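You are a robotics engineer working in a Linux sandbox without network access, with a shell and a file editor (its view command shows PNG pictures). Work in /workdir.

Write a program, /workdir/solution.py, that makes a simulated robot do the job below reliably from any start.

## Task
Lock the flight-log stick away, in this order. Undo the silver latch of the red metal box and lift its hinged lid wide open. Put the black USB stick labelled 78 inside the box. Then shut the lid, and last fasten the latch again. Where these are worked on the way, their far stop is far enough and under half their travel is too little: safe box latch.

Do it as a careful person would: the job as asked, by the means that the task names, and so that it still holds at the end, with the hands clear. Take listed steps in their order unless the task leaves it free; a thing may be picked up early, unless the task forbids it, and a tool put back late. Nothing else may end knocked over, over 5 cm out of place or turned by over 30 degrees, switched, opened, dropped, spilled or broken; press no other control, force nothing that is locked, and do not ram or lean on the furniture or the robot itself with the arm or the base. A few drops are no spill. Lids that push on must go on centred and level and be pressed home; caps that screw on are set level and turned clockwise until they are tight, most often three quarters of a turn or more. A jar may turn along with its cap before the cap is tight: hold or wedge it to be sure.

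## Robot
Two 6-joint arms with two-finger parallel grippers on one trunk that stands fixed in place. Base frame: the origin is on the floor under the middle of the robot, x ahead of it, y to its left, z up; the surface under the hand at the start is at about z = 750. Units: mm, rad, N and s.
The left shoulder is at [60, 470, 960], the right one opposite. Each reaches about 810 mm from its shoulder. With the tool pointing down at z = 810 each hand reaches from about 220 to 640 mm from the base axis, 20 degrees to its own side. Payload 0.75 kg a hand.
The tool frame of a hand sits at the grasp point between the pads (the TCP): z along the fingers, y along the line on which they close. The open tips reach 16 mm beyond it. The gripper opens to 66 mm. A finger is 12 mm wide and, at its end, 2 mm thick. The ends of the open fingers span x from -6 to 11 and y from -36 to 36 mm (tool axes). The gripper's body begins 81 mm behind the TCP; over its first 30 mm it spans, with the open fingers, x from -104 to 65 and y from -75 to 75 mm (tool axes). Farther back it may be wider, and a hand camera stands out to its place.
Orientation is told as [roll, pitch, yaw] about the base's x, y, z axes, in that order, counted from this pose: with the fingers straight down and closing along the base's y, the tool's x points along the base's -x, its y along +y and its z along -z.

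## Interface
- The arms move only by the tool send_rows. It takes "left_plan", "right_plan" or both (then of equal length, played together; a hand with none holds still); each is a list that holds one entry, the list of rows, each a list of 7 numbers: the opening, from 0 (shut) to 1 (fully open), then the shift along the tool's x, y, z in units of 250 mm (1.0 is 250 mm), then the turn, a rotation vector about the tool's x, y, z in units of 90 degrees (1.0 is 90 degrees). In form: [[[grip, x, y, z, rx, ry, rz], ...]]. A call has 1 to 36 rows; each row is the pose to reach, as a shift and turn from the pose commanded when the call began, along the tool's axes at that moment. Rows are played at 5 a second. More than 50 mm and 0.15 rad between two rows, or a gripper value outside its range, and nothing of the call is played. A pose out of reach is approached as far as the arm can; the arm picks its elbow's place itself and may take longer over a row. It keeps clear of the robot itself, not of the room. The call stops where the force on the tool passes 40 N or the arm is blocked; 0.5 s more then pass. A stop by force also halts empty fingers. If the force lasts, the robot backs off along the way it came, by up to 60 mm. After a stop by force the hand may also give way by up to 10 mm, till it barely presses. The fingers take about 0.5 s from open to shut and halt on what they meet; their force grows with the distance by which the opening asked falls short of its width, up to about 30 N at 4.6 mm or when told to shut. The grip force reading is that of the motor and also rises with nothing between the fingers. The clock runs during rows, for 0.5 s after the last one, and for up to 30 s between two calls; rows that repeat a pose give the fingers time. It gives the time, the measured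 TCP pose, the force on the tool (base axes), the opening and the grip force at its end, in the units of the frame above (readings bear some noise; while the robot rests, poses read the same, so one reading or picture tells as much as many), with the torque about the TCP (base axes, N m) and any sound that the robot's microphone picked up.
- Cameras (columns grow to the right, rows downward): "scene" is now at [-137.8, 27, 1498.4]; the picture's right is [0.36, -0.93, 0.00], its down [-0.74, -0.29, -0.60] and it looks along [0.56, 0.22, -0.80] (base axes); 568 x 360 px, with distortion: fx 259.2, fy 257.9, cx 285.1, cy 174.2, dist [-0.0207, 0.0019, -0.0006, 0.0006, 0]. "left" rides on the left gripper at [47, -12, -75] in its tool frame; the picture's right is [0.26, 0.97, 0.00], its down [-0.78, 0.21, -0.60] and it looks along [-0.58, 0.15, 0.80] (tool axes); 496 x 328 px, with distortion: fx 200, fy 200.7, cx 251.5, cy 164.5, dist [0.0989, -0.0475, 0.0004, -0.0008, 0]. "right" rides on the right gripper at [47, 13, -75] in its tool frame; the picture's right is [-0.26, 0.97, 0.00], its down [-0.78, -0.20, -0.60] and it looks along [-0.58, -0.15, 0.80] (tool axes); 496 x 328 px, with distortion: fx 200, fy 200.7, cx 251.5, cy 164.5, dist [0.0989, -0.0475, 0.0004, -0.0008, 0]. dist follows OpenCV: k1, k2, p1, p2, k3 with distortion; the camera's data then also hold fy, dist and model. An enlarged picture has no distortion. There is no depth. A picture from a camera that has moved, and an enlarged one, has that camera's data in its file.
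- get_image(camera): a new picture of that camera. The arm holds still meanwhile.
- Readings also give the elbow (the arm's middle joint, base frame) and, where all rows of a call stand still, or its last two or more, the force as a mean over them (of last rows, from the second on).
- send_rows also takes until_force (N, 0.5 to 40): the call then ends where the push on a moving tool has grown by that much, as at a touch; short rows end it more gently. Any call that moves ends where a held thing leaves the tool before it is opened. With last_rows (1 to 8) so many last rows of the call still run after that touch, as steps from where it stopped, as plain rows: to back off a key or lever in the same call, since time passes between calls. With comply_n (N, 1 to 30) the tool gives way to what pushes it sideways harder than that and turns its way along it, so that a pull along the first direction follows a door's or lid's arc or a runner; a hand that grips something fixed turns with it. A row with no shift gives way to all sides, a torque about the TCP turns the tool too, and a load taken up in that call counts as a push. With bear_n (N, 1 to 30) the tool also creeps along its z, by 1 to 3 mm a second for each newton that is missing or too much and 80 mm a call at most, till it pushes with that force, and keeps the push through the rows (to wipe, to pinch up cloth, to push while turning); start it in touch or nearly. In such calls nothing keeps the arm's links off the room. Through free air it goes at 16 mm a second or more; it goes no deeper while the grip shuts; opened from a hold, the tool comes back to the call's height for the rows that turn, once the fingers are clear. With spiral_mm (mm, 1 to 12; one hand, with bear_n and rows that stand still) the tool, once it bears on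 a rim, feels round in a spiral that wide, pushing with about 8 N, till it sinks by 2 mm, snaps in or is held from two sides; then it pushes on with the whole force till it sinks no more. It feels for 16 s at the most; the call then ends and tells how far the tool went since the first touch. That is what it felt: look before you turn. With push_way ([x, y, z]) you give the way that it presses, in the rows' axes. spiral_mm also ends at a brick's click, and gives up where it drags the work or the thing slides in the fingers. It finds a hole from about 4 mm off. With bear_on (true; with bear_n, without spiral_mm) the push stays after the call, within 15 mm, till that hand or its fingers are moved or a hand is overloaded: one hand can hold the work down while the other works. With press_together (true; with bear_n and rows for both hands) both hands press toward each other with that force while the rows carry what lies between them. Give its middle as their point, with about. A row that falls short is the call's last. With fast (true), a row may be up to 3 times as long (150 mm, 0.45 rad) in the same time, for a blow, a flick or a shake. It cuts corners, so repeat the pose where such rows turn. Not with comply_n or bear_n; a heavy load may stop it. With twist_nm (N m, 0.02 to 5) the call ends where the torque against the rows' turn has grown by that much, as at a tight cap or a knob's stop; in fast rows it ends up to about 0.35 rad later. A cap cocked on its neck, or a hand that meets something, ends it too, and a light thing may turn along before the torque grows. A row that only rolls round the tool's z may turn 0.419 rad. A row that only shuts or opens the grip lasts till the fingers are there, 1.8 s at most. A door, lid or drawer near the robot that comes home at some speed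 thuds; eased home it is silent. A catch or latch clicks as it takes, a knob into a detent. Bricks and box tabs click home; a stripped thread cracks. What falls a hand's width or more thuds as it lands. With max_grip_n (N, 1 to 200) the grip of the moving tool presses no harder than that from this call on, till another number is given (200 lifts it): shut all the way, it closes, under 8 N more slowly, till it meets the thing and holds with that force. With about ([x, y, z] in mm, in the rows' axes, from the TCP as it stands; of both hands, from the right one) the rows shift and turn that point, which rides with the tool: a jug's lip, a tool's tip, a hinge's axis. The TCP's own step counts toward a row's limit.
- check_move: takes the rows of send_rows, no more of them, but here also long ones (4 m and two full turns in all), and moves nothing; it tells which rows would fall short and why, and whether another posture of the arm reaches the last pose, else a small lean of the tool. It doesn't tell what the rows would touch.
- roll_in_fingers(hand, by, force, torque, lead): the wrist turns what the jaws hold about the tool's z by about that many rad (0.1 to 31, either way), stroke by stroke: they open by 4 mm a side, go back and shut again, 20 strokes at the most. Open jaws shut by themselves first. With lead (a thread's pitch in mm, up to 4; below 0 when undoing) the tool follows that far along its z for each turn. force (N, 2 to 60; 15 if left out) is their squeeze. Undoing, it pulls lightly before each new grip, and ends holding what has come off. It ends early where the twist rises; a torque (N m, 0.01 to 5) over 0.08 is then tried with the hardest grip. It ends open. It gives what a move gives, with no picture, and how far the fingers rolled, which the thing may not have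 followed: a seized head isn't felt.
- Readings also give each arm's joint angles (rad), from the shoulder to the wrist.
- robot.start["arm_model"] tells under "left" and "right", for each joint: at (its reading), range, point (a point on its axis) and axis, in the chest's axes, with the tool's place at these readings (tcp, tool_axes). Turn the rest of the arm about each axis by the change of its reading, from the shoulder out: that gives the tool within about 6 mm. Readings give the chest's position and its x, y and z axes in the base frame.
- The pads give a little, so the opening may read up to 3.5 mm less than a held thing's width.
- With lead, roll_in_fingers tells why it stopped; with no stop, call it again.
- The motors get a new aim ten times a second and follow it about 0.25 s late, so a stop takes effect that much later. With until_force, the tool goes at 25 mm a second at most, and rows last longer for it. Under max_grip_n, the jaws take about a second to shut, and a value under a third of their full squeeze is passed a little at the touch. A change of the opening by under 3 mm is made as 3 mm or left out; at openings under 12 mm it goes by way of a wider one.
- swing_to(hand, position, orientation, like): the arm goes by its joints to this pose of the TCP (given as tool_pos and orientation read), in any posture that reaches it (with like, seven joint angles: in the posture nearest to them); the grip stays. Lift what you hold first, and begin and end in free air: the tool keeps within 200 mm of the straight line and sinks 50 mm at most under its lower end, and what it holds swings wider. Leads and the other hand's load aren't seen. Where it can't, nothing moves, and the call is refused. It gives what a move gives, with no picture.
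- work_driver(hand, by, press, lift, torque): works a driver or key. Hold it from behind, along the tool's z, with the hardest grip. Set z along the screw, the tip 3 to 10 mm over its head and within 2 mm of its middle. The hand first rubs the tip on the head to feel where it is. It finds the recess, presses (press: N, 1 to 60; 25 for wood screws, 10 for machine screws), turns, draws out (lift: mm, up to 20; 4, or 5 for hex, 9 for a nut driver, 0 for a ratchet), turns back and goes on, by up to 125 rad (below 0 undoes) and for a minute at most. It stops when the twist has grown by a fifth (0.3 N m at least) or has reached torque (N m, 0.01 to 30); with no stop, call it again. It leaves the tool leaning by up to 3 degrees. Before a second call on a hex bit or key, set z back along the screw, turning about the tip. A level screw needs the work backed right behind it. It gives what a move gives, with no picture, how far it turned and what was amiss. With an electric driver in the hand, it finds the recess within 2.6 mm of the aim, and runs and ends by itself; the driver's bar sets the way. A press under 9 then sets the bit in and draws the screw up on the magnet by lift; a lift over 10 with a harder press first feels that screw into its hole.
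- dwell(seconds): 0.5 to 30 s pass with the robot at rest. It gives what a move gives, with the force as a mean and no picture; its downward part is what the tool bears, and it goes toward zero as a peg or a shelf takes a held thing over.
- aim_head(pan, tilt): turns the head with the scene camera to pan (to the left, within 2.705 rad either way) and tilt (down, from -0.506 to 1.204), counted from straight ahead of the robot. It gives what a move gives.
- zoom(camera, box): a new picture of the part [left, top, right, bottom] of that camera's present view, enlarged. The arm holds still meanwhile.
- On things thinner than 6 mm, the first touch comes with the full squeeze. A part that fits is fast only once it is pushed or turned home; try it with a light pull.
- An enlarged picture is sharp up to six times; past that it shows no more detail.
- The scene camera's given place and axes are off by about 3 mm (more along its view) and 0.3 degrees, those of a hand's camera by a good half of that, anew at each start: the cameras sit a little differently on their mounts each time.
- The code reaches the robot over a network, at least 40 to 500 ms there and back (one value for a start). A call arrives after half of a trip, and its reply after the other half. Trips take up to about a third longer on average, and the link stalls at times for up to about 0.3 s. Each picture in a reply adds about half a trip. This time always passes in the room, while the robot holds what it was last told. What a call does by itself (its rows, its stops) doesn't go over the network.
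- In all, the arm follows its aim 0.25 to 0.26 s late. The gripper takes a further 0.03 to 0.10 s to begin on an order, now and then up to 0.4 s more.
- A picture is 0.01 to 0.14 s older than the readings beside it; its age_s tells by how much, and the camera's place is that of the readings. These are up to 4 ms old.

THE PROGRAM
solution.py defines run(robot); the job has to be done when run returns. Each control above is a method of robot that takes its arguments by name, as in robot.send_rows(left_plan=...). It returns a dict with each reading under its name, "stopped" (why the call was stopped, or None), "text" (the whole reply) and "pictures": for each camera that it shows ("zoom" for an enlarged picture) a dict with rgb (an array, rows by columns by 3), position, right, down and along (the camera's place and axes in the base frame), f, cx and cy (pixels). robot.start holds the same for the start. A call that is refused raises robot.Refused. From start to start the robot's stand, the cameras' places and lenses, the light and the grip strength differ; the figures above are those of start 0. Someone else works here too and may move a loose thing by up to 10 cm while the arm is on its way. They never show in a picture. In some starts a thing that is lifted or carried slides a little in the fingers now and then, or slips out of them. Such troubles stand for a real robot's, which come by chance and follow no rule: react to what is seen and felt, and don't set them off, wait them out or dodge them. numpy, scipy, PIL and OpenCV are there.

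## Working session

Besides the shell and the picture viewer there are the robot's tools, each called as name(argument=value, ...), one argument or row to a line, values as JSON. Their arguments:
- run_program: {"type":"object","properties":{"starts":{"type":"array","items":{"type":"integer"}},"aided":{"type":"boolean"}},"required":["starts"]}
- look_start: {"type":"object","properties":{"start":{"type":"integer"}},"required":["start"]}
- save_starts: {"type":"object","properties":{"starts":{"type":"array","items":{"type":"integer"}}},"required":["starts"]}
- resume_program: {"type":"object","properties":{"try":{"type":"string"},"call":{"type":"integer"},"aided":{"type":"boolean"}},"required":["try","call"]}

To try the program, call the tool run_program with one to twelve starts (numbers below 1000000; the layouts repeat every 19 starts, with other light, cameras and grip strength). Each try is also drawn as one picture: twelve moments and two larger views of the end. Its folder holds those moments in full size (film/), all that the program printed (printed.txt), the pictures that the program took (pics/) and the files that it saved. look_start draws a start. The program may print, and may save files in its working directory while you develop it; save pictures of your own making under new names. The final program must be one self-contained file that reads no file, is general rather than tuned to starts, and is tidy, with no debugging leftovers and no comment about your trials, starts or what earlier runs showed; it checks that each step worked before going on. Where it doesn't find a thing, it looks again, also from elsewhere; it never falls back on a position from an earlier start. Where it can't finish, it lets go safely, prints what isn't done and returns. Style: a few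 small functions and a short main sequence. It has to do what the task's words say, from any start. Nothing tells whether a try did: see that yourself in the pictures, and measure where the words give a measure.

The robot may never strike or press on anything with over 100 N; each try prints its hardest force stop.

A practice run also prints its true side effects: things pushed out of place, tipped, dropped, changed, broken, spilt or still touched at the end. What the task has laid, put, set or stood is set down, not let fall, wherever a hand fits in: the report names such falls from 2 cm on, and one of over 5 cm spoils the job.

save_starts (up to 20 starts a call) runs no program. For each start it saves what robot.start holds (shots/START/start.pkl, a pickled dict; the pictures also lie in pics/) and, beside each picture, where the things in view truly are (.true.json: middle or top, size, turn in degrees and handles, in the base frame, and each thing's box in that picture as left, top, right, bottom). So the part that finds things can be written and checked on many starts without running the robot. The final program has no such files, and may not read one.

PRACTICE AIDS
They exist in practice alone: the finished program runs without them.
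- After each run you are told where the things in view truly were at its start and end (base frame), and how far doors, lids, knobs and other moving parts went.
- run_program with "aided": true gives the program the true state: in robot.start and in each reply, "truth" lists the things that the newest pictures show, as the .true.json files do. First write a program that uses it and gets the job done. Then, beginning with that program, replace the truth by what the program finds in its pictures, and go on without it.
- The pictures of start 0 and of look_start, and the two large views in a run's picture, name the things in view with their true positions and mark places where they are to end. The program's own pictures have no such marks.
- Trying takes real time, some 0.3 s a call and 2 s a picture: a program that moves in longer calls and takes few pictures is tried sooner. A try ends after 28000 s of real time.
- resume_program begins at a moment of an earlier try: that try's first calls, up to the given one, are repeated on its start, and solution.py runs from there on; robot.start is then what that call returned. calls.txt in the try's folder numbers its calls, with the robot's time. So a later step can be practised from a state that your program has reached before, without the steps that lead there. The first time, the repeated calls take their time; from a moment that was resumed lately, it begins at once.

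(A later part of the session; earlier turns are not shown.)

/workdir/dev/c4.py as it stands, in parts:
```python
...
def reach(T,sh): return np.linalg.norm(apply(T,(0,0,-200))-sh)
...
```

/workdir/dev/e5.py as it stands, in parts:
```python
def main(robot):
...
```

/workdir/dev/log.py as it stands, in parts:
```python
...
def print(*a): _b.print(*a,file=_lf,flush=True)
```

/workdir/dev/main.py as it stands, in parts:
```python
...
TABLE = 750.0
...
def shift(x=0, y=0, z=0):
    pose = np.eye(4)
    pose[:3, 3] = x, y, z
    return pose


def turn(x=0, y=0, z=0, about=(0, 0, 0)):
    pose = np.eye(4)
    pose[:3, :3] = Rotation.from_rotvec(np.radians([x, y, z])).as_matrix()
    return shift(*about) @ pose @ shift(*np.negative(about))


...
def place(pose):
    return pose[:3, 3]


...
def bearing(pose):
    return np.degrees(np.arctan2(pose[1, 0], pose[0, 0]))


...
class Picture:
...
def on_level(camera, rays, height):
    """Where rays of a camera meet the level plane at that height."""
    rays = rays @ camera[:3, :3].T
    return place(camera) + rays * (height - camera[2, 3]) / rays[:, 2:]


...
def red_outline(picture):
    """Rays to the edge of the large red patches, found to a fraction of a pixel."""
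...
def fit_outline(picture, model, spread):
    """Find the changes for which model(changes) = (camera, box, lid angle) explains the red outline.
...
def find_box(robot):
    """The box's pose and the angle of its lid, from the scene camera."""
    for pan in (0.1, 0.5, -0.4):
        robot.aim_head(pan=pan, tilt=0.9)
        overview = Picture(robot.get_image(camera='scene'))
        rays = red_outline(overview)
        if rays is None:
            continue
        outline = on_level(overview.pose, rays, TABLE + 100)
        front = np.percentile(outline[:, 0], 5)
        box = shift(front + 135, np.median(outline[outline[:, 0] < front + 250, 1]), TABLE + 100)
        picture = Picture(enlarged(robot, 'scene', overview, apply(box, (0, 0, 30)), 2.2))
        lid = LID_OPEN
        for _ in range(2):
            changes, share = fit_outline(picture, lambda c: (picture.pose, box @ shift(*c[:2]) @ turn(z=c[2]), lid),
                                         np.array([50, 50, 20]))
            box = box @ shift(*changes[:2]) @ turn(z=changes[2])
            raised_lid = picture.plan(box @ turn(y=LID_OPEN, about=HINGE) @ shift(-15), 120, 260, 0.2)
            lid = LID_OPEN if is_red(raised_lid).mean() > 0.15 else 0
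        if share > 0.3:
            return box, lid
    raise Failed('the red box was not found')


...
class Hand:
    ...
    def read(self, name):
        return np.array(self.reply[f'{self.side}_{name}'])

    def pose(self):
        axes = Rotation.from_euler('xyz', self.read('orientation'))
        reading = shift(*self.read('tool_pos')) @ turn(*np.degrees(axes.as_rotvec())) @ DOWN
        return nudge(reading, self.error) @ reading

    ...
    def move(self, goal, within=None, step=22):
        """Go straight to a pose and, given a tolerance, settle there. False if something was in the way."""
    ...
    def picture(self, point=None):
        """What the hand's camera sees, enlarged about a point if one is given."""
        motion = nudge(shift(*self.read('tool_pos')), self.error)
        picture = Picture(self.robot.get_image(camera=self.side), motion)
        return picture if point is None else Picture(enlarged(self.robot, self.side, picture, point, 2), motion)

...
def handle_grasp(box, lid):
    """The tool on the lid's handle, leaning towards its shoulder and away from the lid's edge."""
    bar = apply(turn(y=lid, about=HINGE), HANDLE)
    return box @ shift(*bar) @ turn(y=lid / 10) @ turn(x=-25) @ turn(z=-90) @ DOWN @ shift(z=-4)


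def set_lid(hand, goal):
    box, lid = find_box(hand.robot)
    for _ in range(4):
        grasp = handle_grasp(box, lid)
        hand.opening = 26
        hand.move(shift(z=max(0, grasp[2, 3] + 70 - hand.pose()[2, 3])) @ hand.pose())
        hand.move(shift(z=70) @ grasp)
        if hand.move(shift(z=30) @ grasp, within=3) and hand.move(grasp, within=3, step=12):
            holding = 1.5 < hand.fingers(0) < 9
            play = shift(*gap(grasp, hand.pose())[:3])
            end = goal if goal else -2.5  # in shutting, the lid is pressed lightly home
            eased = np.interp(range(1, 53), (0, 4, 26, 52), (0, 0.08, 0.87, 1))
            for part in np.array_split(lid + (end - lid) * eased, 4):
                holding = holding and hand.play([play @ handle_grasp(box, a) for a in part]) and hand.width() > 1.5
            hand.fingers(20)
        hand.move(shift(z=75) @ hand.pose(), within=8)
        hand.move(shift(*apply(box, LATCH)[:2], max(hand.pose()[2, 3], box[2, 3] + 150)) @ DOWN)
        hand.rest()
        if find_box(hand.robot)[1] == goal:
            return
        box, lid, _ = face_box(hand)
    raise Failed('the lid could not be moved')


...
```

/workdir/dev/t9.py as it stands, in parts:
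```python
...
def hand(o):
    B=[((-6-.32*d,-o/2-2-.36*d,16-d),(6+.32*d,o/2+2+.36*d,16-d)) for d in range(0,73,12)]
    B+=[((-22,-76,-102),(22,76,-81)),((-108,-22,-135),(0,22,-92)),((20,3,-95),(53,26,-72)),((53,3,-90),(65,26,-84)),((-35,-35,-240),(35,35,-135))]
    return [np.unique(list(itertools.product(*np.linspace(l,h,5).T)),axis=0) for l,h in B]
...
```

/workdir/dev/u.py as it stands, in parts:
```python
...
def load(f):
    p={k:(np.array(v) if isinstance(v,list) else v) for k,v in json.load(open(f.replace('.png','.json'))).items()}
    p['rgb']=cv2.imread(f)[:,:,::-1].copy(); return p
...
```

```bash
cd /workdir; cut -c1-190 runs/032_start19/log.txt | sed -n 85,300p
```

```text
 68 r 88.6 n3 [ 575. -220.  777.] e [-0.2  1.2  0.8] 0.3 F [-15  -5   6] w 66.0 
 69 r 90.8 n8 [ 597. -183.  768.] e [ 0.6 -1.5 -0.2] 0.3 F [-17  -6   6] w 66.0 
 70 r 92.5 n5 [ 598. -183.  760.] e [ 0.5  0.4 -8. ] 0.1 F [-12  -6   8] w 66.0 
 71 r 96.9 n3 [ 598. -180.  759.] e [ 0.6  3.  -1. ] 0.3 F [-11  -3   6] w 0.0 
 72 r 98.5 n3 [ 604. -187.  760.] e [ 5.2 -7.   0.9] 0.9 F [-3 -5  5] w 65.6 
 73 r 100.1 n5 [ 576. -221.  765.] e [-6.1  4.8 -2.4] 0.8 F [ 16   6 -10] w 66.0 
 74 r 101.1 n2 [ 575. -224.  795.] e [-0.3 -1.5 -1.5] 0.4 F [ 16   5 -10] w 66.0 
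 75 r 104.2 n12 [ 355. -301.  894.] e [-1.4 -0.4 -6.2] 0.6 F [12  6 -6] w 66.0 
 75     fetch False (2.9s)
 76 r 105.4 n3 [ 352. -302.  940.] e [-2.4 -0.2 -0.3] 0.6 F [  0   2 -10] w 66.0 
 77 r 110.6 n23 [ 275. -451. 1115.] e [-5.  -1.1 -5.5] 0.7 F [  2  -2 -10] w 66.0 
 79     find_face lab [626.6 -98.7 761.   86.9] (0.9s)
 82     fit [ 7.  18.3  1. ] 0.38
 82     fit [ 0.  0. -0.] 0.38
 82     find_box [376.  168.2 850.    1. ] lid 100.0 (0.2s)
 82     best_grasp [ 619.4 -105.1  756. ] in stick [-6.8  6.8 -5. ] head 45 lean 42 (2.3s)
 83 r 121.6 n26 [ 360. -302.  904.] e [ 4.  -1.4  3.8] 2.0 F [ 2 -1  4] w 66.0 
 84 r 124.5 n11 [ 540. -176.  811.] e [-0.5 -3.7 -3.5] 0.7 F [-10  -8   8] w 66.0 
 85 r 125.5 n2 [ 541. -172.  812.] e [ 0.7  0.1 -2.1] 0.4 F [-4 -2 -3] w 66.0 
 87     find_face lab [633.4 -95.6 761.   85.9] (0.1s)
 87     true_up [ -0.4  -9.8 -10.9  -2.7   0.2   0.5] (0.0s)
 88 r 127.0 n2 [ 559. -157.  808.] e [-0.5  1.4  2.4] 0.4 F [-12  -8   6] w 66.0 
 90     find_face lab [626.1 -99.2 761.   87.1] (0.1s)
 90     true_up [ -0.2 -10.1  -9.5  -2.7   0.5   0.5] (0.0s)
 91 r 128.5 n2 [ 579. -145.  797.] e [0.6 0.1 0.6] 0.3 F [-12  -8   7] w 66.0 
 93     find_face lab [625.8 -99.6 761.   87.3] (0.1s)
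 93     true_up [ -0.  -10.1  -7.   -3.    1.2   0.4] (0.0s)
 93     close_in 3 (0.5s)
 94 r 130.2 n3 [ 581. -144.  775.] e [ 0.9  0.3 -0.5] 0.3 F [-12  -6   8] w 66.0 
 95 r 132.5 n8 [ 611. -113.  769.] e [-0.5 -0.7  0.9] 0.3 F [-17  -8   8] w 66.0 
 96 r 134.1 n5 [ 611. -112.  756.] e [ -0.5   1.7 -12.4] 0.3 F [-13  -7  10] w 66.0 
 97       TRUE usb stick ([627.0, -84.0, 758.0], -44.0, 90)
 97 r 137.7 n3 [ 612. -110.  758.] e [1.2 1.8 1.2] 0.8 F [-2 -3  5] w 19.9 
 98       TRUE usb stick ([594.0, -121.0, 761.0], -45.0, 89)
 98 r 139.4 n5 [ 580. -143.  765.] e [ 0.  -1.1 -1. ] 0.5 F [ 15   8 -12] w 19.9 
 98     fetch True (2.8s)
 99       TRUE usb stick ([579.0, -135.0, 782.0], -46.0, 89)
 99 r 140.4 n2 [ 566. -156.  785.] e [-0.5  1.2 -1.4] 0.3 F [ 14   8 -11] w 19.9 
100       TRUE usb stick ([337.0, -260.0, 793.0], 37.0, 85)
100 r 144.1 n15 [ 355. -288.  806.] e [ -1.7  -0.9 -11.3] 0.4 F [ 13   3 -10] w 19.9 
101       TRUE usb stick ([338.0, -260.0, 805.0], 37.0, 85)
101 r 145.1 n2 [ 356. -288.  817.] e [-0.6 -1.2  0.1] 0.0 F [ -3   1 -10] w 19.9 
102       TRUE usb stick ([279.0, -171.0, 813.0], 38.0, 84)
102 r 146.9 n6 [ 296. -200.  825.] e [-0.7 -2.9 -1.9] 0.8 F [12  5 -8] w 19.9 
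102     carry True (0.0s)
103       TRUE usb stick ([278.0, -171.0, 813.0], 38.0, 84)
103 l 152.8 n26 [ 232. -107.  905.] e [ 2.3  0.9 -6.3] 1.2 F [-5 19  0] w 66.0 
104 l 153.9 n2 [ 230. -110.  914.] e [ 0.6 -1.3  3. ] 0.3 F [  6 -24  -1] w 66.0 
105       TRUE usb stick ([278.0, -171.0, 814.0], 38.0, 84)
105 l 154.9 n2 [ 229. -108.  912.] e [-0.8 -0.2  1.1] 0.4 F [  2 -12  -1] w 66.0 
107     find_face lab [ 290.4 -175.7  820.   128.5] (0.1s)
107     true_up [ 6.  -8.8  6.   0.1  5.5  1.6] (0.0s)
108 l 156.5 n2 [ 242. -122.  881.] e [ 0.7  1.5 -1.3] 0.6 F [ 1 -1  6] w 66.0 
110     find_face lab [ 287.2 -180.4  820.   127.6] (0.2s)
110     true_up [  5.5 -11.2  -0.   -0.6   4.6   1.6] (0.0s)
111 l 158.1 n2 [ 254. -140.  852.] e [ 1.  -0.5 -1.1] 0.3 F [-5 20  3] w 66.0 
113     find_face lab [ 283.5 -179.   820.   127.7] (0.1s)
113     true_up [  4.6 -10.2  -0.   -0.8   4.7   1.6] (0.0s)
113     close_in 3 (0.5s)
114 l 160.0 n4 [ 267. -157.  822.] e [ 1.  -0.7  1. ] 0.2 F [-6 22  3] w 66.0 
115 l 163.6 n3 [ 269. -159.  822.] e [ 2.  -1.4 -0.2] 0.4 F [ 1 -2  4] w 19.7 
116       TRUE usb stick ([278.0, -172.0, 814.0], 38.0, 84)
116 r 165.0 n3 [ 295. -200.  827.] e [-0.1  0.3  0.3] 0.0 F [ 4  1 -5] w 40.0 
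117 r 166.2 n3 [ 314. -224.  863.] e [-0.9  1.9 -1.6] 0.4 F [ -2   0 -10] w 40.0 
118       TRUE usb stick ([278.0, -172.0, 813.0], 38.0, 84)
118 r 167.8 n5 [ 342. -313.  912.] e [-1.5  1.  -0.6] 0.8 F [-2  1 -9] w 40.0 
118     hand_over True (0.6s)
119       TRUE usb stick ([261.0, -142.0, 887.0], 38.0, 84)
119 l 169.3 n4 [ 251. -123.  895.] e [-1.2  0.5  3.4] 0.3 F [  5 -21  -5] w 19.7 
120       TRUE usb stick ([320.0, -6.0, 886.0], 0.0, 122)
120 l 171.9 n10 [325.   8. 909.] e [-0.3  0.1 -8.4] 0.6 F [-12  21  -4] w 19.7 
121       TRUE usb stick ([321.0, -6.0, 893.0], 0.0, 122)
121 l 172.9 n2 [326.   9. 916.] e [ 1.2  1.1 -1.1] 0.6 F [-2  2 -8] w 19.7 
122       TRUE usb stick ([364.0, 152.0, 893.0], 1.0, 121)
122 l 175.3 n9 [368. 166. 915.] e [-1.9 -1.8 -1.7] 0.4 F [ 12 -14   0] w 19.7 
123       TRUE usb stick ([369.0, 152.0, 789.0], 1.0, 121)
123 l 177.3 n6 [372. 166. 812.] e [ 2.2 -1.8 -0.2] 0.3 F [0 0 5] w 19.7 
123     carry True (0.0s)
124       TRUE usb stick ([368.0, 152.0, 760.0], 2.0, 94)
124 l 179.5 n8 [371. 169. 773.] e [1.2 1.2 1. ] 0.2 F [ 4 -2  8] w 19.9 
125       TRUE usb stick ([368.0, 153.0, 758.0], 2.0, 90)
125 l 180.9 n3 [370. 170. 771.] e [-0.8  0.6 -2.5] 0.3 F [0 1 3] w 35.9 
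126 l 182.1 n3 [372. 169. 811.] e [ 1.4 -1.1 -2.2] 0.2 F [-1  4 -9] w 35.9 
127 l 183.9 n6 [367. 173. 941.] e [-4.6  4.1  0.6] 0.2 F [-2  1 -8] w 35.9 
128 l 188.0 n17 [ 247.  424. 1111.] e [-3.5  3.6 -9.4] 1.5 F [ 0 -2 -9] w 35.9 
129 r 189.0 n2 [ 342. -315.  936.] e [-3.2 -0.3 -3.7] 0.6 F [ -1   0 -10] w 40.0 
130 r 192.2 n13 [ 275. -447. 1119.] e [-4.6  2.6 -1.2] 0.3 F [ 1  2 -9] w 40.0 
132     find_face lab [375.5 144.8 761.   91.6] (0.9s)
135     fit [7.5 7.9 0.4] 0.41
135     fit [ 0.  0. -0.] 0.41
135     find_box [376.7 169.  850.    0.4] lid 100.0 (0.2s)
138     fit [6.9 6.6 0.8] 0.41
138     fit [ 0.  0. -0.] 0.41
138     find_box [376.4 168.5 850.    0.7] lid 100.0 (0.2s)
139 l 197.9 n2 [ 247.  425. 1113.] e [0.  0.9 1.2] 0.2 F [ 0  1 -7] w 25.8 
140 l 201.9 n17 [ 517.  196. 1087.] e [-9.7 11.6  4.3] 4.8 F [-6  3  0] w 25.8 
141 l 203.2 n3 [ 523.  184. 1034.] e [-3.6  0.1 -8.5] 1.6 F [-5  1  0] w 25.8 
142 l 204.4 n2 [ 526.  183. 1047.] e [-0.4 -1.   4.8] 0.8 F [10 -4  5] w 25.8 
143 l 205.4 n2 [ 527.  185. 1039.] e [ 0.5  0.5 -3.7] 0.1 F [12 -5  8] w 25.8 
144 l 206.7 n2 [ 527.  185. 1045.] e [0.5 0.5 3.1] 0.3 F [-29  10 -11] w 25.8 
145 l 207.9 n3 [ 526.  184. 1013.] e [-0.2  0.3  0.7] 0.6 F [ 33 -12   7] w 25.8 
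146 l 209.7 n3 [ 526.  184. 1014.] e [-0.6 -0.1  0.9] 0.3 F [ 25 -10   4] w 0.0 
147 l 211.3 n3 [ 526.  184. 1014.] e [ 0.1 -0.1  0.1] 0.1 F [ 29 -12   6] w 20.1 
148 l 212.5 n4 [ 526.  185. 1063.] e [  0.2   0.6 -26.3] 0.7 F [-10   4  -3] w 20.1 
149 l 216.7 n17 [ 278.   76. 1061.] e [-2.  -1.7 -1.3] 0.7 F [-10  18 -10] w 20.1 
150 l 220.5 n16 [ 248.  419. 1120.] e [-2.5 -1.   0.2] 0.9 F [ 9 -3  8] w 20.1 
153     fit [ 7.3 24.6  0.8] 0.40
153     fit [ 0.  0. -0.] 0.40
153     find_box [376.3 168.5 850.    0.8] lid 100.0 (0.2s)
156     fit [ 7.3 24.5  0.8] 0.41
156     fit [ 0.  0. -0.] 0.41
156     find_box [376.3 168.4 850.    0.8] lid 100.0 (0.2s)
157 l 227.8 n17 [ 280.   81. 1004.] e [ 0.2  3.9 -1.5] 0.6 F [-9 16 -7] w 66.0 
158 l 229.0 n2 [ 279.   76. 1004.] e [-0.9 -0.9 -0.6] 0.3 F [-8 17 -8] w 66.0 
159     fit [ 0.5  2.  12.3 -1.6  0.8  0.8] 0.53
160 l 230.9 n5 [280.  77. 928.] e [ 0.6 -0.3  2.6] 0.4 F [ 3 -4  6] w 66.0 
161     fit [ 0.1 -3.5 -5.3  0.5 -0.3  0.2] 0.51
163     latch_angle -90 (0.0s)
163     face_box [ 3.4 -6.3  6.9 -2.4 -0.1  3.2] (0.4s)
164 l 233.8 n8 [ 280.   71. 1080.] e [-0.1 -1.9 -2. ] 0.2 F [-10  18 -11] w 25.5 
165 l 237.8 n17 [ 516.  178. 1084.] e [-10.   -6.2   2.2] 5.1 F [-3  0  2] w 25.5 
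166 l 238.8 n2 [ 525.  185. 1020.] e [ -1.7   0.7 -22.4] 2.7 F [ 28 -12   8] w 25.5 
167 l 240.0 n4 [ 525.  187. 1067.] e [  0.6   2.  -27.4] 3.0 F [-2  1  2] w 25.5 
168       TRUE safe box lid 0
168 l 244.1 n17 [ 278.   75. 1057.] e [ -1.1  -1.6 -10.3] 1.7 F [ -9  17 -10] w 25.5  heard: thud
169 l 247.9 n16 [ 247.  418. 1121.] e [-3.4 -2.1  1.1] 0.8 F [10 -3  7] w 25.5 
172     fit [ 9.  29.8 -0.7] 0.77
172     fit [-0.2 -1.2  0.2] 0.81
172     find_box [377.8 169.3 850.   -0.5] lid 0.0 (0.1s)
175     fit [ 9.7 28.9 -0.7] 0.76
175     fit [-0.1 -1.2  0.2] 0.80
175     find_box [377.8 169.4 850.   -0.6] lid 0.0 (0.1s)
176 l 255.0 n17 [ 279.   84. 1003.] e [ 0.5  3.3 -1.5] 0.7 F [-9 16 -7] w 65.5 
177 l 256.0 n2 [ 280.   80. 1004.] e [ 1.  -0.6 -0.6] 0.3 F [-7 14 -3] w 65.5 
178     fit [-1.8  4.  -4.6  0.8 -0.2 -1.6] 0.64
179 l 257.7 n4 [280.  79. 927.] e [ 1.2 -1.1  2.5] 0.4 F [ 1 -4  6] w 65.5 
180     fit [ 0.8 -2.5 -2.5  0.4 -0.3  0.4] 0.69
182     latch_angle -94 (0.0s)
182     face_box [ 2.4 -4.9 -0.2 -1.2 -0.6  2.1] (0.3s)
183 l 262.6 n18 [278.  79. 908.] e [-0.6 -1.3  6.4] 1.2 F [ 2 -2  5] w 25.5 
184 l 263.6 n2 [279.  82. 894.] e [ 0.2  1.4 -7.9] 0.8 F [0 2 3] w 25.5 
185 l 264.6 n2 [279.  81. 898.] e [ 0.   0.7 -3.6] 0.7 F [-1  2 -9] w 25.5 
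186 l 265.6 n2 [279.  79. 904.] e [ 0.5 -1.4  1.6] 0.5 F [  9 -17   0] w 25.5 
187 l 266.8 n3 [279.  79. 883.] e [-0.4 -0.9  2.8] 0.4 F [ 2 -3  5] w 25.5 
188 l 267.9 n2 [279.  81. 878.] e [ 0.4  0.7 -1.7] 0.3 F [ 0 -1  5] w 25.5 
189 l 268.9 n2 [277.  80. 878.] e [-1.6 -0.2 -1.9] 0.3 F [ 5 -8 -1] w 25.5 
190 l 269.9 n2 [279.  81. 880.] e [-0.1  0.5  0. ] 0.2 F [ 3 -7 -6] w 25.5 
191       TRUE usb stick ([369.0, 152.0, 758.0], 2.0, 90)
191 l 272.5 n3 [278.  81. 881.] e [-0.9 -0.2  0.6] 1.1 F [  7 -13   1] w 4.2 
192       TRUE safe box latch 0
192       TRUE usb stick ([369.0, 153.0, 758.0], 2.0, 90)
192       TRUE battery safe box ([362.0, 170.0, 803.0], -90.0, 0)
192 l 276.9 n19 [276.  80. 881.] e [-1.5 -0.9  0.1] 2.7 F [ 0 -3 -4] w 4.6  heard: click
193       TRUE battery safe box ([362.0, 171.0, 802.0], -90.0, 0)
193 l 279.1 n3 [280.  81. 881.] e [3.2 1.1 0.1] 1.1 F [  5 -12  -4] w 20.6 
194 l 280.4 n3 [279.  81. 940.] e [-0.3  0.5 -0.8] 0.6 F [ 0  1 -8] w 20.6 
197     fit [ 9.   6.5 -0.5] 0.67
197     fit [ 0.  -1.3  0.1] 0.70
197     find_box [378.4 169.9 850.   -0.4] lid 0.0 (0.1s)
198 l 283.1 n3 [ 278.   83. 1006.] e [-1.3  2.5  0.9] 0.2 F [ 0  0 -8] w 66.0 
199     fit [-1.3  1.4  1.9 -0.1  0.2 -0.3] 0.66
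200 l 284.8 n4 [282.  78. 928.] e [ 2.1 -3.1  2.9] 0.3 F [ 2 -3  5] w 66.0 
201 l 285.8 n2 [281.  80. 924.] e [ 1.  -0.4 -1.2] 0.3 F [ 10 -16   0] w 66.0 
202     fit [ 0.6 -1.  -2.1  0.1 -0.3  0.3] 0.71
204     latch_angle 2 (0.0s)
204     face_box [ 1.7 -4.4 -0.4 -1.2 -0.8  2. ] (0.3s)
205 l 290.7 n18 [ 245.  425. 1108.] e [ -4.6   5.  -11.8] 0.9 F [ 1 -1 -9] w 66.0 
```

```bash
cd /workdir; cut -c1-190 runs/032_start19/log.txt | sed -n 1,84p; ls runs/032_start19 runs/032_start19/film
```

```text
  1       TRUE safe box latch 0
  1       TRUE safe box lid 0
  1       TRUE usb stick ([594.0, -155.0, 758.0], -4.0, 90)
  1       TRUE battery safe box ([359.0, 170.0, 802.0], -90.0, 0)
  1 r 1.2 n3 [ 280. -451. 1120.] e [ 0.2 -0.8  0.5] 0.2 F [10 -1 10] w 66.0 
  4     fit [ 8.9 30.6 -0.3] 0.75
  4     fit [-0.1 -1.1  0.2] 0.83
  4     find_box [376.2 169.1 850.   -0.1] lid 0.0 (0.1s)
  7     fit [ 9.  31.1 -0.3] 0.75
  7     fit [-0.2 -1.2  0.2] 0.82
  7     find_box [376.2 169.1 850.   -0.1] lid 0.0 (0.1s)
  8 l 7.0 n9 [ 278.   79. 1007.] e [0.2 0.1 2.1] 0.5 F [-9 16 -5] w 66.0 
  9     fit [ 2.2 -3.7  2.4 -1.4 -0.1  1.9] 0.66
 10 l 8.6 n4 [279.  78. 926.] e [ 0.9 -1.7  0.7] 0.7 F [ 3 -4  6] w 66.0 
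 11     fit [ 0.2 -1.3 -2.5  0.2 -0.4  0.3] 0.71
 13     latch_angle -2 (0.0s)
 13     face_box [ 2.4 -5.  -0.  -1.2 -0.5  2.2] (0.3s)
 14 l 10.2 n2 [278.  79. 901.] e [ 0.1 -0.6 -0.5] 0.5 F [ 2 -4  6] w 26.0 
 15 l 11.4 n3 [279.  80. 880.] e [1.  1.1 0.5] 0.3 F [ 1 -4  6] w 26.0 
 16 l 12.5 n2 [278.  80. 878.] e [-0.   0.7 -1.5] 0.2 F [-7 14 -1] w 26.0 
 17 l 13.6 n2 [278.  78. 881.] e [-0.4 -1.5  0.8] 0.2 F [ 1 -1 -1] w 26.0 
 18 l 14.6 n2 [277.  79. 878.] e [-1.  -0.4 -1.6] 0.1 F [ 10 -16  -2] w 26.0 
 19       TRUE safe box latch 2
 19       TRUE battery safe box ([359.0, 171.0, 802.0], -90.0, 0)
 19 l 16.9 n3 [277.  79. 879.] e [-0.2  0.2  0.5] 0.3 F [  6 -13   0] w 3.7 
 20       TRUE safe box latch 90
 20 l 21.2 n18 [275.  80. 879.] e [-1.9  0.9  0.1] 1.4 F [  5 -12   0] w 4.4  heard: click
 21 l 22.4 n3 [275.  81. 879.] e [0.5 0.8 0.3] 1.5 F [ 4 -8 -4] w 19.6 
 22 l 23.6 n3 [276.  82. 938.] e [ 0.4  1.1 -1.1] 0.2 F [-2  1 -8] w 19.6 
 25     fit [ 8.7 -4.4 -0.5] 0.71
 25     fit [-0.1 -1.3  0.2] 0.78
 25     find_box [375.9 170.5 850.   -0.3] lid 0.0 (0.1s)
 26 l 29.4 n18 [ 278.   84. 1006.] e [0.4 2.8 1.5] 0.2 F [ -1   3 -10] w 65.6 
 27 l 30.4 n2 [ 276.   81. 1005.] e [-1.1 -0.  -0.2] 0.0 F [-7 14 -5] w 65.6 
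 28     fit [ 0.6  1.2  2.6 -0.2  0.4 -0.2] 0.67
 29 l 32.1 n4 [277.  79. 927.] e [ 0.  -2.1  1.7] 0.4 F [ 2 -3  6] w 65.6 
 30     fit [-0.1 -1.1 -2.7  0.1 -0.6  0.2] 0.70
 32     latch_angle -92 (0.0s)
 32     face_box [ 2.8 -4.9 -0.2 -1.3 -0.6  2.3] (0.3s)
 35     fit [ 9.4 -2.  -0.3] 0.57
 35     fit [ 0.  -1.9 -0.1] 0.64
 35     find_box [376.  170.3 850.   -0.4] lid 0.0 (0.1s)
 36 l 35.5 n2 [277.  78. 955.] e [-0.3  0.3 -1.6] 0.2 F [-1  1 -8] w 39.6 
 37 l 39.5 n17 [300. 183. 955.] e [ 2.5 -1.7 -2. ] 1.0 F [ 11 -10  -1] w 25.7 
 38 l 40.5 n2 [298. 185. 917.] e [0.5 0.2 0. ] 0.3 F [3 0 7] w 25.7 
 39 l 41.7 n3 [296. 185. 887.] e [-0.8  0.8  0. ] 0.3 F [2 0 7] w 25.7 
 40       TRUE battery safe box ([360.0, 171.0, 802.0], -90.0, 0)
 40 l 43.7 n3 [294. 185. 885.] e [-2.  -0.4 -1.4] 0.5 F [-4  2  4] w 5.8 
 41       TRUE safe box lid 40
 41       TRUE battery safe box ([361.0, 170.0, 802.0], -90.0, 0)
 41 l 47.0 n13 [355. 184. 985.] e [-0.5 -0.6 -0. ] 0.6 F [-16  10  -2] w 5.8 
 42       TRUE safe box lid 87
 42 l 50.2 n13 [ 486.  183. 1021.] e [-0.3 -0.8  0.4] 1.1 F [-21   6  -7] w 5.8 
 43       TRUE safe box lid 94
 43 l 53.5 n13 [ 506.  183. 1017.] e [ 1.3 -0.8  0.4] 0.4 F [-24   8  -8] w 5.8 
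 44       TRUE safe box lid 100
 44 l 56.7 n13 [ 524.  182. 1011.] e [ 0.6 -1.1  0.4] 0.3 F [-30   9  -8] w 5.4 
 45 l 58.8 n3 [ 524.  182. 1010.] e [-0.1  0.  -1.8] 0.2 F [20 -7  7] w 20.6 
 46 l 60.0 n4 [ 527.  187. 1059.] e [  3.1   4.4 -25.9] 0.7 F [-10   4  -2] w 20.6 
 47       TRUE safe box lid 88
 47 l 64.1 n17 [ 275.   82. 1058.] e [-2.1  0.8 -1.1] 0.8 F [ -9  18 -10] w 20.6 
 48 l 67.9 n16 [ 248.  419. 1119.] e [-2.1 -1.  -1.3] 1.0 F [10 -4  8] w 20.6 
 51     fit [ 7.7 22.   0.5] 0.42
 51     fit [ 0.  0. -0.] 0.42
 51     find_box [376.7 168.9 850.    0.5] lid 100.0 (0.2s)
 53     find_face lab [ 602.2 -163.9  761.    86.2] (1.0s)
 56     fit [ 7.8 21.6  0.5] 0.40
 56     fit [ 0.  0. -0.] 0.40
 56     find_box [376.7 168.9 850.    0.5] lid 100.0 (0.2s)
 56     best_grasp [ 601.6 -172.1  756. ] in stick [-8.2  0.  -5. ] head 62 lean 42 (2.4s)
 57 r 80.2 n23 [ 360. -300.  900.] e [3.9 0.4 0.2] 1.3 F [ 2 -2  6] w 66.0 
 58 r 82.8 n10 [ 531. -239.  814.] e [-1.1 -1.3 -2.6] 0.7 F [-13  -3   6] w 66.0 
 59 r 83.9 n2 [ 532. -238.  815.] e [-0.4  0.3 -1.6] 0.3 F [-12  -3   4] w 66.0 
 61     find_face lab [ 606.1 -139.9  761.    85.4] (0.1s)
 61     true_up [  2.1  -8.5 -10.3  -2.4  -0.8  -0.3] (0.0s)
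 62 r 85.4 n2 [ 554. -231.  807.] e [ 0.5 -0.2  0.6] 0.3 F [-13  -4   6] w 66.0 
 64     find_face lab [ 601.7 -164.6  761.    86.4] (0.1s)
 64     true_up [ 2.4 -8.4 -9.8 -2.4 -0.8 -0.3] (0.0s)
 65       TRUE usb stick ([598.0, -145.0, 758.0], -4.0, 90)
 65 r 86.9 n2 [ 574. -223.  797.] e [-0.9 -0.7  1. ] 0.3 F [-14  -4   5] w 66.0 
 66       TRUE usb stick ([614.0, -101.0, 758.0], -4.0, 90)
 67       TRUE usb stick ([618.0, -90.0, 758.0], -4.0, 90)
 67     find_face lab None (0.1s)
 67     close_in 2 (0.4s)
runs/032_start19:
calls.txt
film
film.png
log.pkl
log.txt
pics
printed.txt
solution.py

runs/032_start19/film:
00_0s.png
01_17s.png
02_39s.png
03_64s.png
04_80s.png
05_104s.png
06_129s.png
07_164s.png
08_192s.png
09_221s.png
10_251s.png
11_291s.png
```

```bash
cd /workdir
cat > dev/t12.py <<'E'
import sys,glob,pickle,numpy as np
sys.path.insert(0,'/workdir/dev')
from main import *
np.set_printoptions(suppress=True,precision=1,linewidth=200)
for d in sys.argv[1:]:
    L=pickle.load(open(d+'/log.pkl','rb')); true=None
    for i,(n,kw,r) in enumerate(L):
        for t in r.get('truth',[]):
            if t['name']=='safe box lid' and 'now' in t: true=t['now']
        if n=='aim_head' and L[i+2][0]=='zoom':
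            overview=Picture(L[i+1][2]); picture=Picture(L[i+2][2])
            for t in L[i+2][2].get('truth',[]):
                if t['name']=='safe box lid' and 'now' in t: true=t['now']
            if true<50: continue
            rays=red_outline(overview)
            outline = on_level(overview.pose, rays, TABLE + 100)
            front = np.percentile(outline[:, 0], 5)
            box = shift(front + 135, np.median(outline[outline[:, 0] < front + 250, 1]), TABLE + 100)
            lid=100
            changes, share0 = fit_outline(picture, lambda c: (picture.pose, box @ shift(*c[:2]) @ turn(z=c[2]), lid), np.array([50, 50, 20]))
            box = box @ shift(*changes[:2]) @ turn(z=changes[2]); b0=np.r_[place(box)[:2],bearing(box)]
            changes, share = fit_outline(picture, lambda c: (picture.pose, box @ shift(*c[:2]) @ turn(z=c[2]), lid+c[3]), np.array([50, 50, 20,20]))
            box = box @ shift(*changes[:2]) @ turn(z=changes[2])
            print(d[5:],i,'true %.0f'%true,'fit %.1f'%(lid+changes[3]),'%.2f %.2f'%(share0,share),b0,np.r_[place(box)[:2],bearing(box)])
E
OMP_NUM_THREADS=1 python3 dev/t12.py runs/032_* runs/020_* runs/011_* 2>&1 | awk '{k=$1; if(c[k]++<2 || $4!=100) print}' | cut -c1-130
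```

```text
032_start10 46 true 100 fit 100.6 0.70 0.72 [320.  177.   -0.5] [319.8 177.1  -0.5]
032_start10 51 true 100 fit 100.6 0.69 0.72 [320.1 177.1  -0.5] [319.9 177.2  -0.5]
032_start14 49 true 100 fit 103.4 0.55 0.54 [314.1 170.8   0. ] [313.8 171.    0.4]
032_start14 54 true 100 fit 103.6 0.53 0.52 [314.2 170.7   0. ] [313.9 170.8   0.4]
032_start16 47 true 100 fit 101.0 0.68 0.69 [324.  171.4  -0.5] [323.8 171.5  -0.4]
032_start16 52 true 100 fit 100.8 0.69 0.71 [324.  171.4  -0.5] [323.8 171.5  -0.4]
032_start19 49 true 88 fit 88.9 0.42 0.73 [376.7 168.9   0.5] [377.6 168.8  -0.4]
032_start19 54 true 88 fit 88.9 0.40 0.73 [376.6 168.9   0.5] [377.5 168.8  -0.4]
032_start19 80 true 88 fit 88.9 0.38 0.69 [376.  168.2   1. ] [377.6 168.9  -0.4]
032_start19 133 true 88 fit 88.9 0.41 0.73 [376.7 169.    0.4] [377.6 168.8  -0.4]
032_start19 136 true 88 fit 88.9 0.41 0.73 [376.4 168.5   0.8] [377.6 168.8  -0.3]
032_start19 151 true 88 fit 89.0 0.40 0.73 [376.3 168.5   0.8] [377.4 168.8  -0.3]
032_start19 154 true 88 fit 88.9 0.41 0.73 [376.3 168.4   0.8] [377.5 168.7  -0.3]
032_start20 50 true 100 fit 102.3 0.61 0.60 [329.8 226.9  -1.2] [329.4 227.1  -0.9]
032_start20 55 true 100 fit 102.4 0.61 0.61 [329.8 226.8  -1.2] [329.4 227.1  -0.9]
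032_start3 55 true 100 fit 104.7 0.55 0.49 [377.  167.2   0.7] [376.4 167.2   1.2]
032_start3 60 true 100 fit 104.2 0.56 0.49 [376.9 167.1   0.7] [376.4 167.2   1.2]
032_start4 49 true 100 fit 101.3 0.75 0.72 [316.8 219.7  -0.2] [316.5 219.7   0. ]
032_start4 54 true 100 fit 101.4 0.75 0.72 [316.8 219.7  -0.2] [316.5 219.7   0.1]
032_start6 50 true 100 fit 105.5 0.58 0.53 [366.  174.4   0.2] [365.2 174.3   0.9]
032_start6 55 true 100 fit 105.4 0.57 0.51 [366.  174.4   0.2] [365.2 174.3   0.9]
020_start13 49 true 100 fit 101.7 0.55 0.54 [323.7 221.1  -0.5] [323.1 221.2  -0.3]
020_start13 54 true 100 fit 101.5 0.56 0.55 [323.6 221.2  -0.5] [323.  221.2  -0.3]
020_start17 51 true 100 fit 100.6 0.70 0.71 [318.9 172.2  -1.5] [318.6 172.4  -1.5]
020_start17 56 true 100 fit 100.6 0.69 0.72 [318.7 172.1  -1.5] [318.4 172.3  -1.6]
020_start2 54 true 100 fit 102.4 0.60 0.59 [322.1 178.3  -1.1] [321.6 178.5  -0.8]
020_start2 59 true 100 fit 102.0 0.62 0.64 [322.  178.3  -1.1] [321.5 178.3  -0.9]
020_start7 48 true 100 fit 100.9 0.64 0.66 [319.6 218.2   0.6] [319.2 218.3   0.6]
020_start7 53 true 100 fit 100.9 0.63 0.65 [319.7 218.3   0.5] [319.2 218.5   0.5]
011_start11 44 true 100 fit 101.2 0.74 0.77 [317.  218.8  -0.8] [316.6 218.8  -0.6]
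011_start11 49 true 100 fit 101.2 0.74 0.78 [317.  218.8  -0.8] [316.6 218.9  -0.6]
011_start13 43 true 100 fit 102.3 0.54 0.51 [324.  220.1   0. ] [323.3 220.1   0.4]
011_start13 48 true 100 fit 102.2 0.53 0.50 [323.9 219.9   0. ] [323.3 219.9   0.4]
011_start14 48 true 100 fit 103.6 0.54 0.52 [314.1 169.9   0.1] [313.9 170.    0.5]
011_start14 53 true 100 fit 103.3 0.55 0.53 [314.1 169.9   0.1] [313.9 170.1   0.4]
011_start15 47 true 100 fit 100.4 0.59 0.59 [312.1 169.7  -0.1] [312.1 169.8  -0.1]
011_start15 52 true 100 fit 100.1 0.60 0.61 [312.1 169.6  -0.1] [312.1 169.6  -0.1]
011_start16 47 true 100 fit 100.6 0.70 0.74 [320.8 173.5  -0.9] [320.5 173.7  -0.9]
011_start16 52 true 100 fit 100.6 0.69 0.73 [320.8 173.6  -0.9] [320.5 173.7  -0.9]
011_start17 46 true 100 fit 100.6 0.70 0.72 [318.4 172.4  -0.7] [318.2 172.5  -0.7]
011_start17 51 true 100 fit 100.5 0.70 0.72 [318.4 172.5  -0.7] [318.1 172.6  -0.8]
011_start18 45 true 100 fit 102.0 0.54 0.58 [317.5 173.2  -1. ] [317.3 173.4  -0.8]
011_start18 50 true 100 fit 101.3 0.55 0.57 [317.4 173.3  -1. ] [317.3 173.4  -0.9]
011_start3 47 true 100 fit 104.7 0.54 0.50 [376.1 167.2   0.5] [375.4 167.1   1. ]
011_start3 52 true 100 fit 104.5 0.55 0.51 [376.2 167.4   0.5] [375.5 167.3   0.9]
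011_start4 45 true 100 fit 101.2 0.63 0.61 [315.5 221.2  -0.2] [315.2 221.1   0. ]
011_start4 50 true 100 fit 101.2 0.63 0.62 [315.5 221.1  -0.2] [315.2 221.1   0. ]
011_start5 48 true 100 fit 101.2 0.59 0.60 [321.1 168.9  -0.9] [320.7 169.1  -0.8]
011_start5 53 true 100 fit 100.7 0.72 0.74 [321.  169.   -0.9] [320.7 169.1  -0.9]
011_start7 43 true 100 fit 101.0 0.62 0.65 [319.5 218.8   0.4] [319.  218.9   0.4]
011_start7 48 true 100 fit 101.0 0.62 0.66 [319.6 218.9   0.4] [319.  219.    0.4]
011_start8 50 true 100 fit 102.7 0.51 0.51 [320.7 170.9  -0. ] [320.5 171.3   0.1]
011_start8 55 true 100 fit 103.4 0.51 0.50 [320.6 170.8  -0.1] [320.5 171.2   0.2]
```

```bash
cd /workdir; python3 - <<'E'
s=open('dev/main.py').read()
def rep(a,b):
    global s
    assert s.count(a)==1,(a,s.count(a))
    s=s.replace(a,b)
rep("""        if share > 0.3:
            return box, lid
""","""        if lid:
            lid += min(0, *fit_outline(picture, lambda c: (picture.pose, box, lid + c[0]), np.array([20]))[0])
        if share > 0.3:
            return box, lid
""")
rep("""def set_lid(hand, goal):
    box, lid = find_box(hand.robot)
    for _ in range(4):
        grasp = handle_grasp(box, lid)
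        hand.opening = 26
        hand.move(shift(z=max(0, grasp[2, 3] + 70 - hand.pose()[2, 3])) @ hand.pose())
        hand.move(shift(z=70) @ grasp)
        if hand.move(shift(z=30) @ grasp, within=3) and hand.move(grasp, within=3, step=12):
""","""def over_handle(grasp, height):
    \"\"\"A pose over one at the handle; the higher it is, the less it leans away from the robot, to stay in reach.\"\"\"
    return shift(z=height) @ turn(y=1.5 * height * grasp[0, 2], about=place(grasp)) @ grasp


def set_lid(hand, goal):
    box, lid = find_box(hand.robot)
    for _ in range(4):
        grasp = handle_grasp(box, lid)
        hand.opening = 26
        hand.move(shift(z=max(0, grasp[2, 3] + 75 - hand.pose()[2, 3])) @ hand.pose())
        hand.move(over_handle(grasp, 75))
        if hand.move(over_handle(grasp, 30), within=3) and hand.move(grasp, within=3, step=12):
""")
rep("""        hand.move(shift(z=75) @ hand.pose(), within=8)
""","""        hand.move(over_handle(hand.pose(), 75), within=8, step=15)
""")
rep("""        if find_box(hand.robot)[1] == goal:
""","""        if abs(find_box(hand.robot)[1] - goal) < 6:
""")
open('dev/main.py','w').write(s)
E
cat dev/main.py dev/dbg.py > solution.py; python3 -c "import ast;ast.parse(open('solution.py').read())"
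```

```text
(no output)
```

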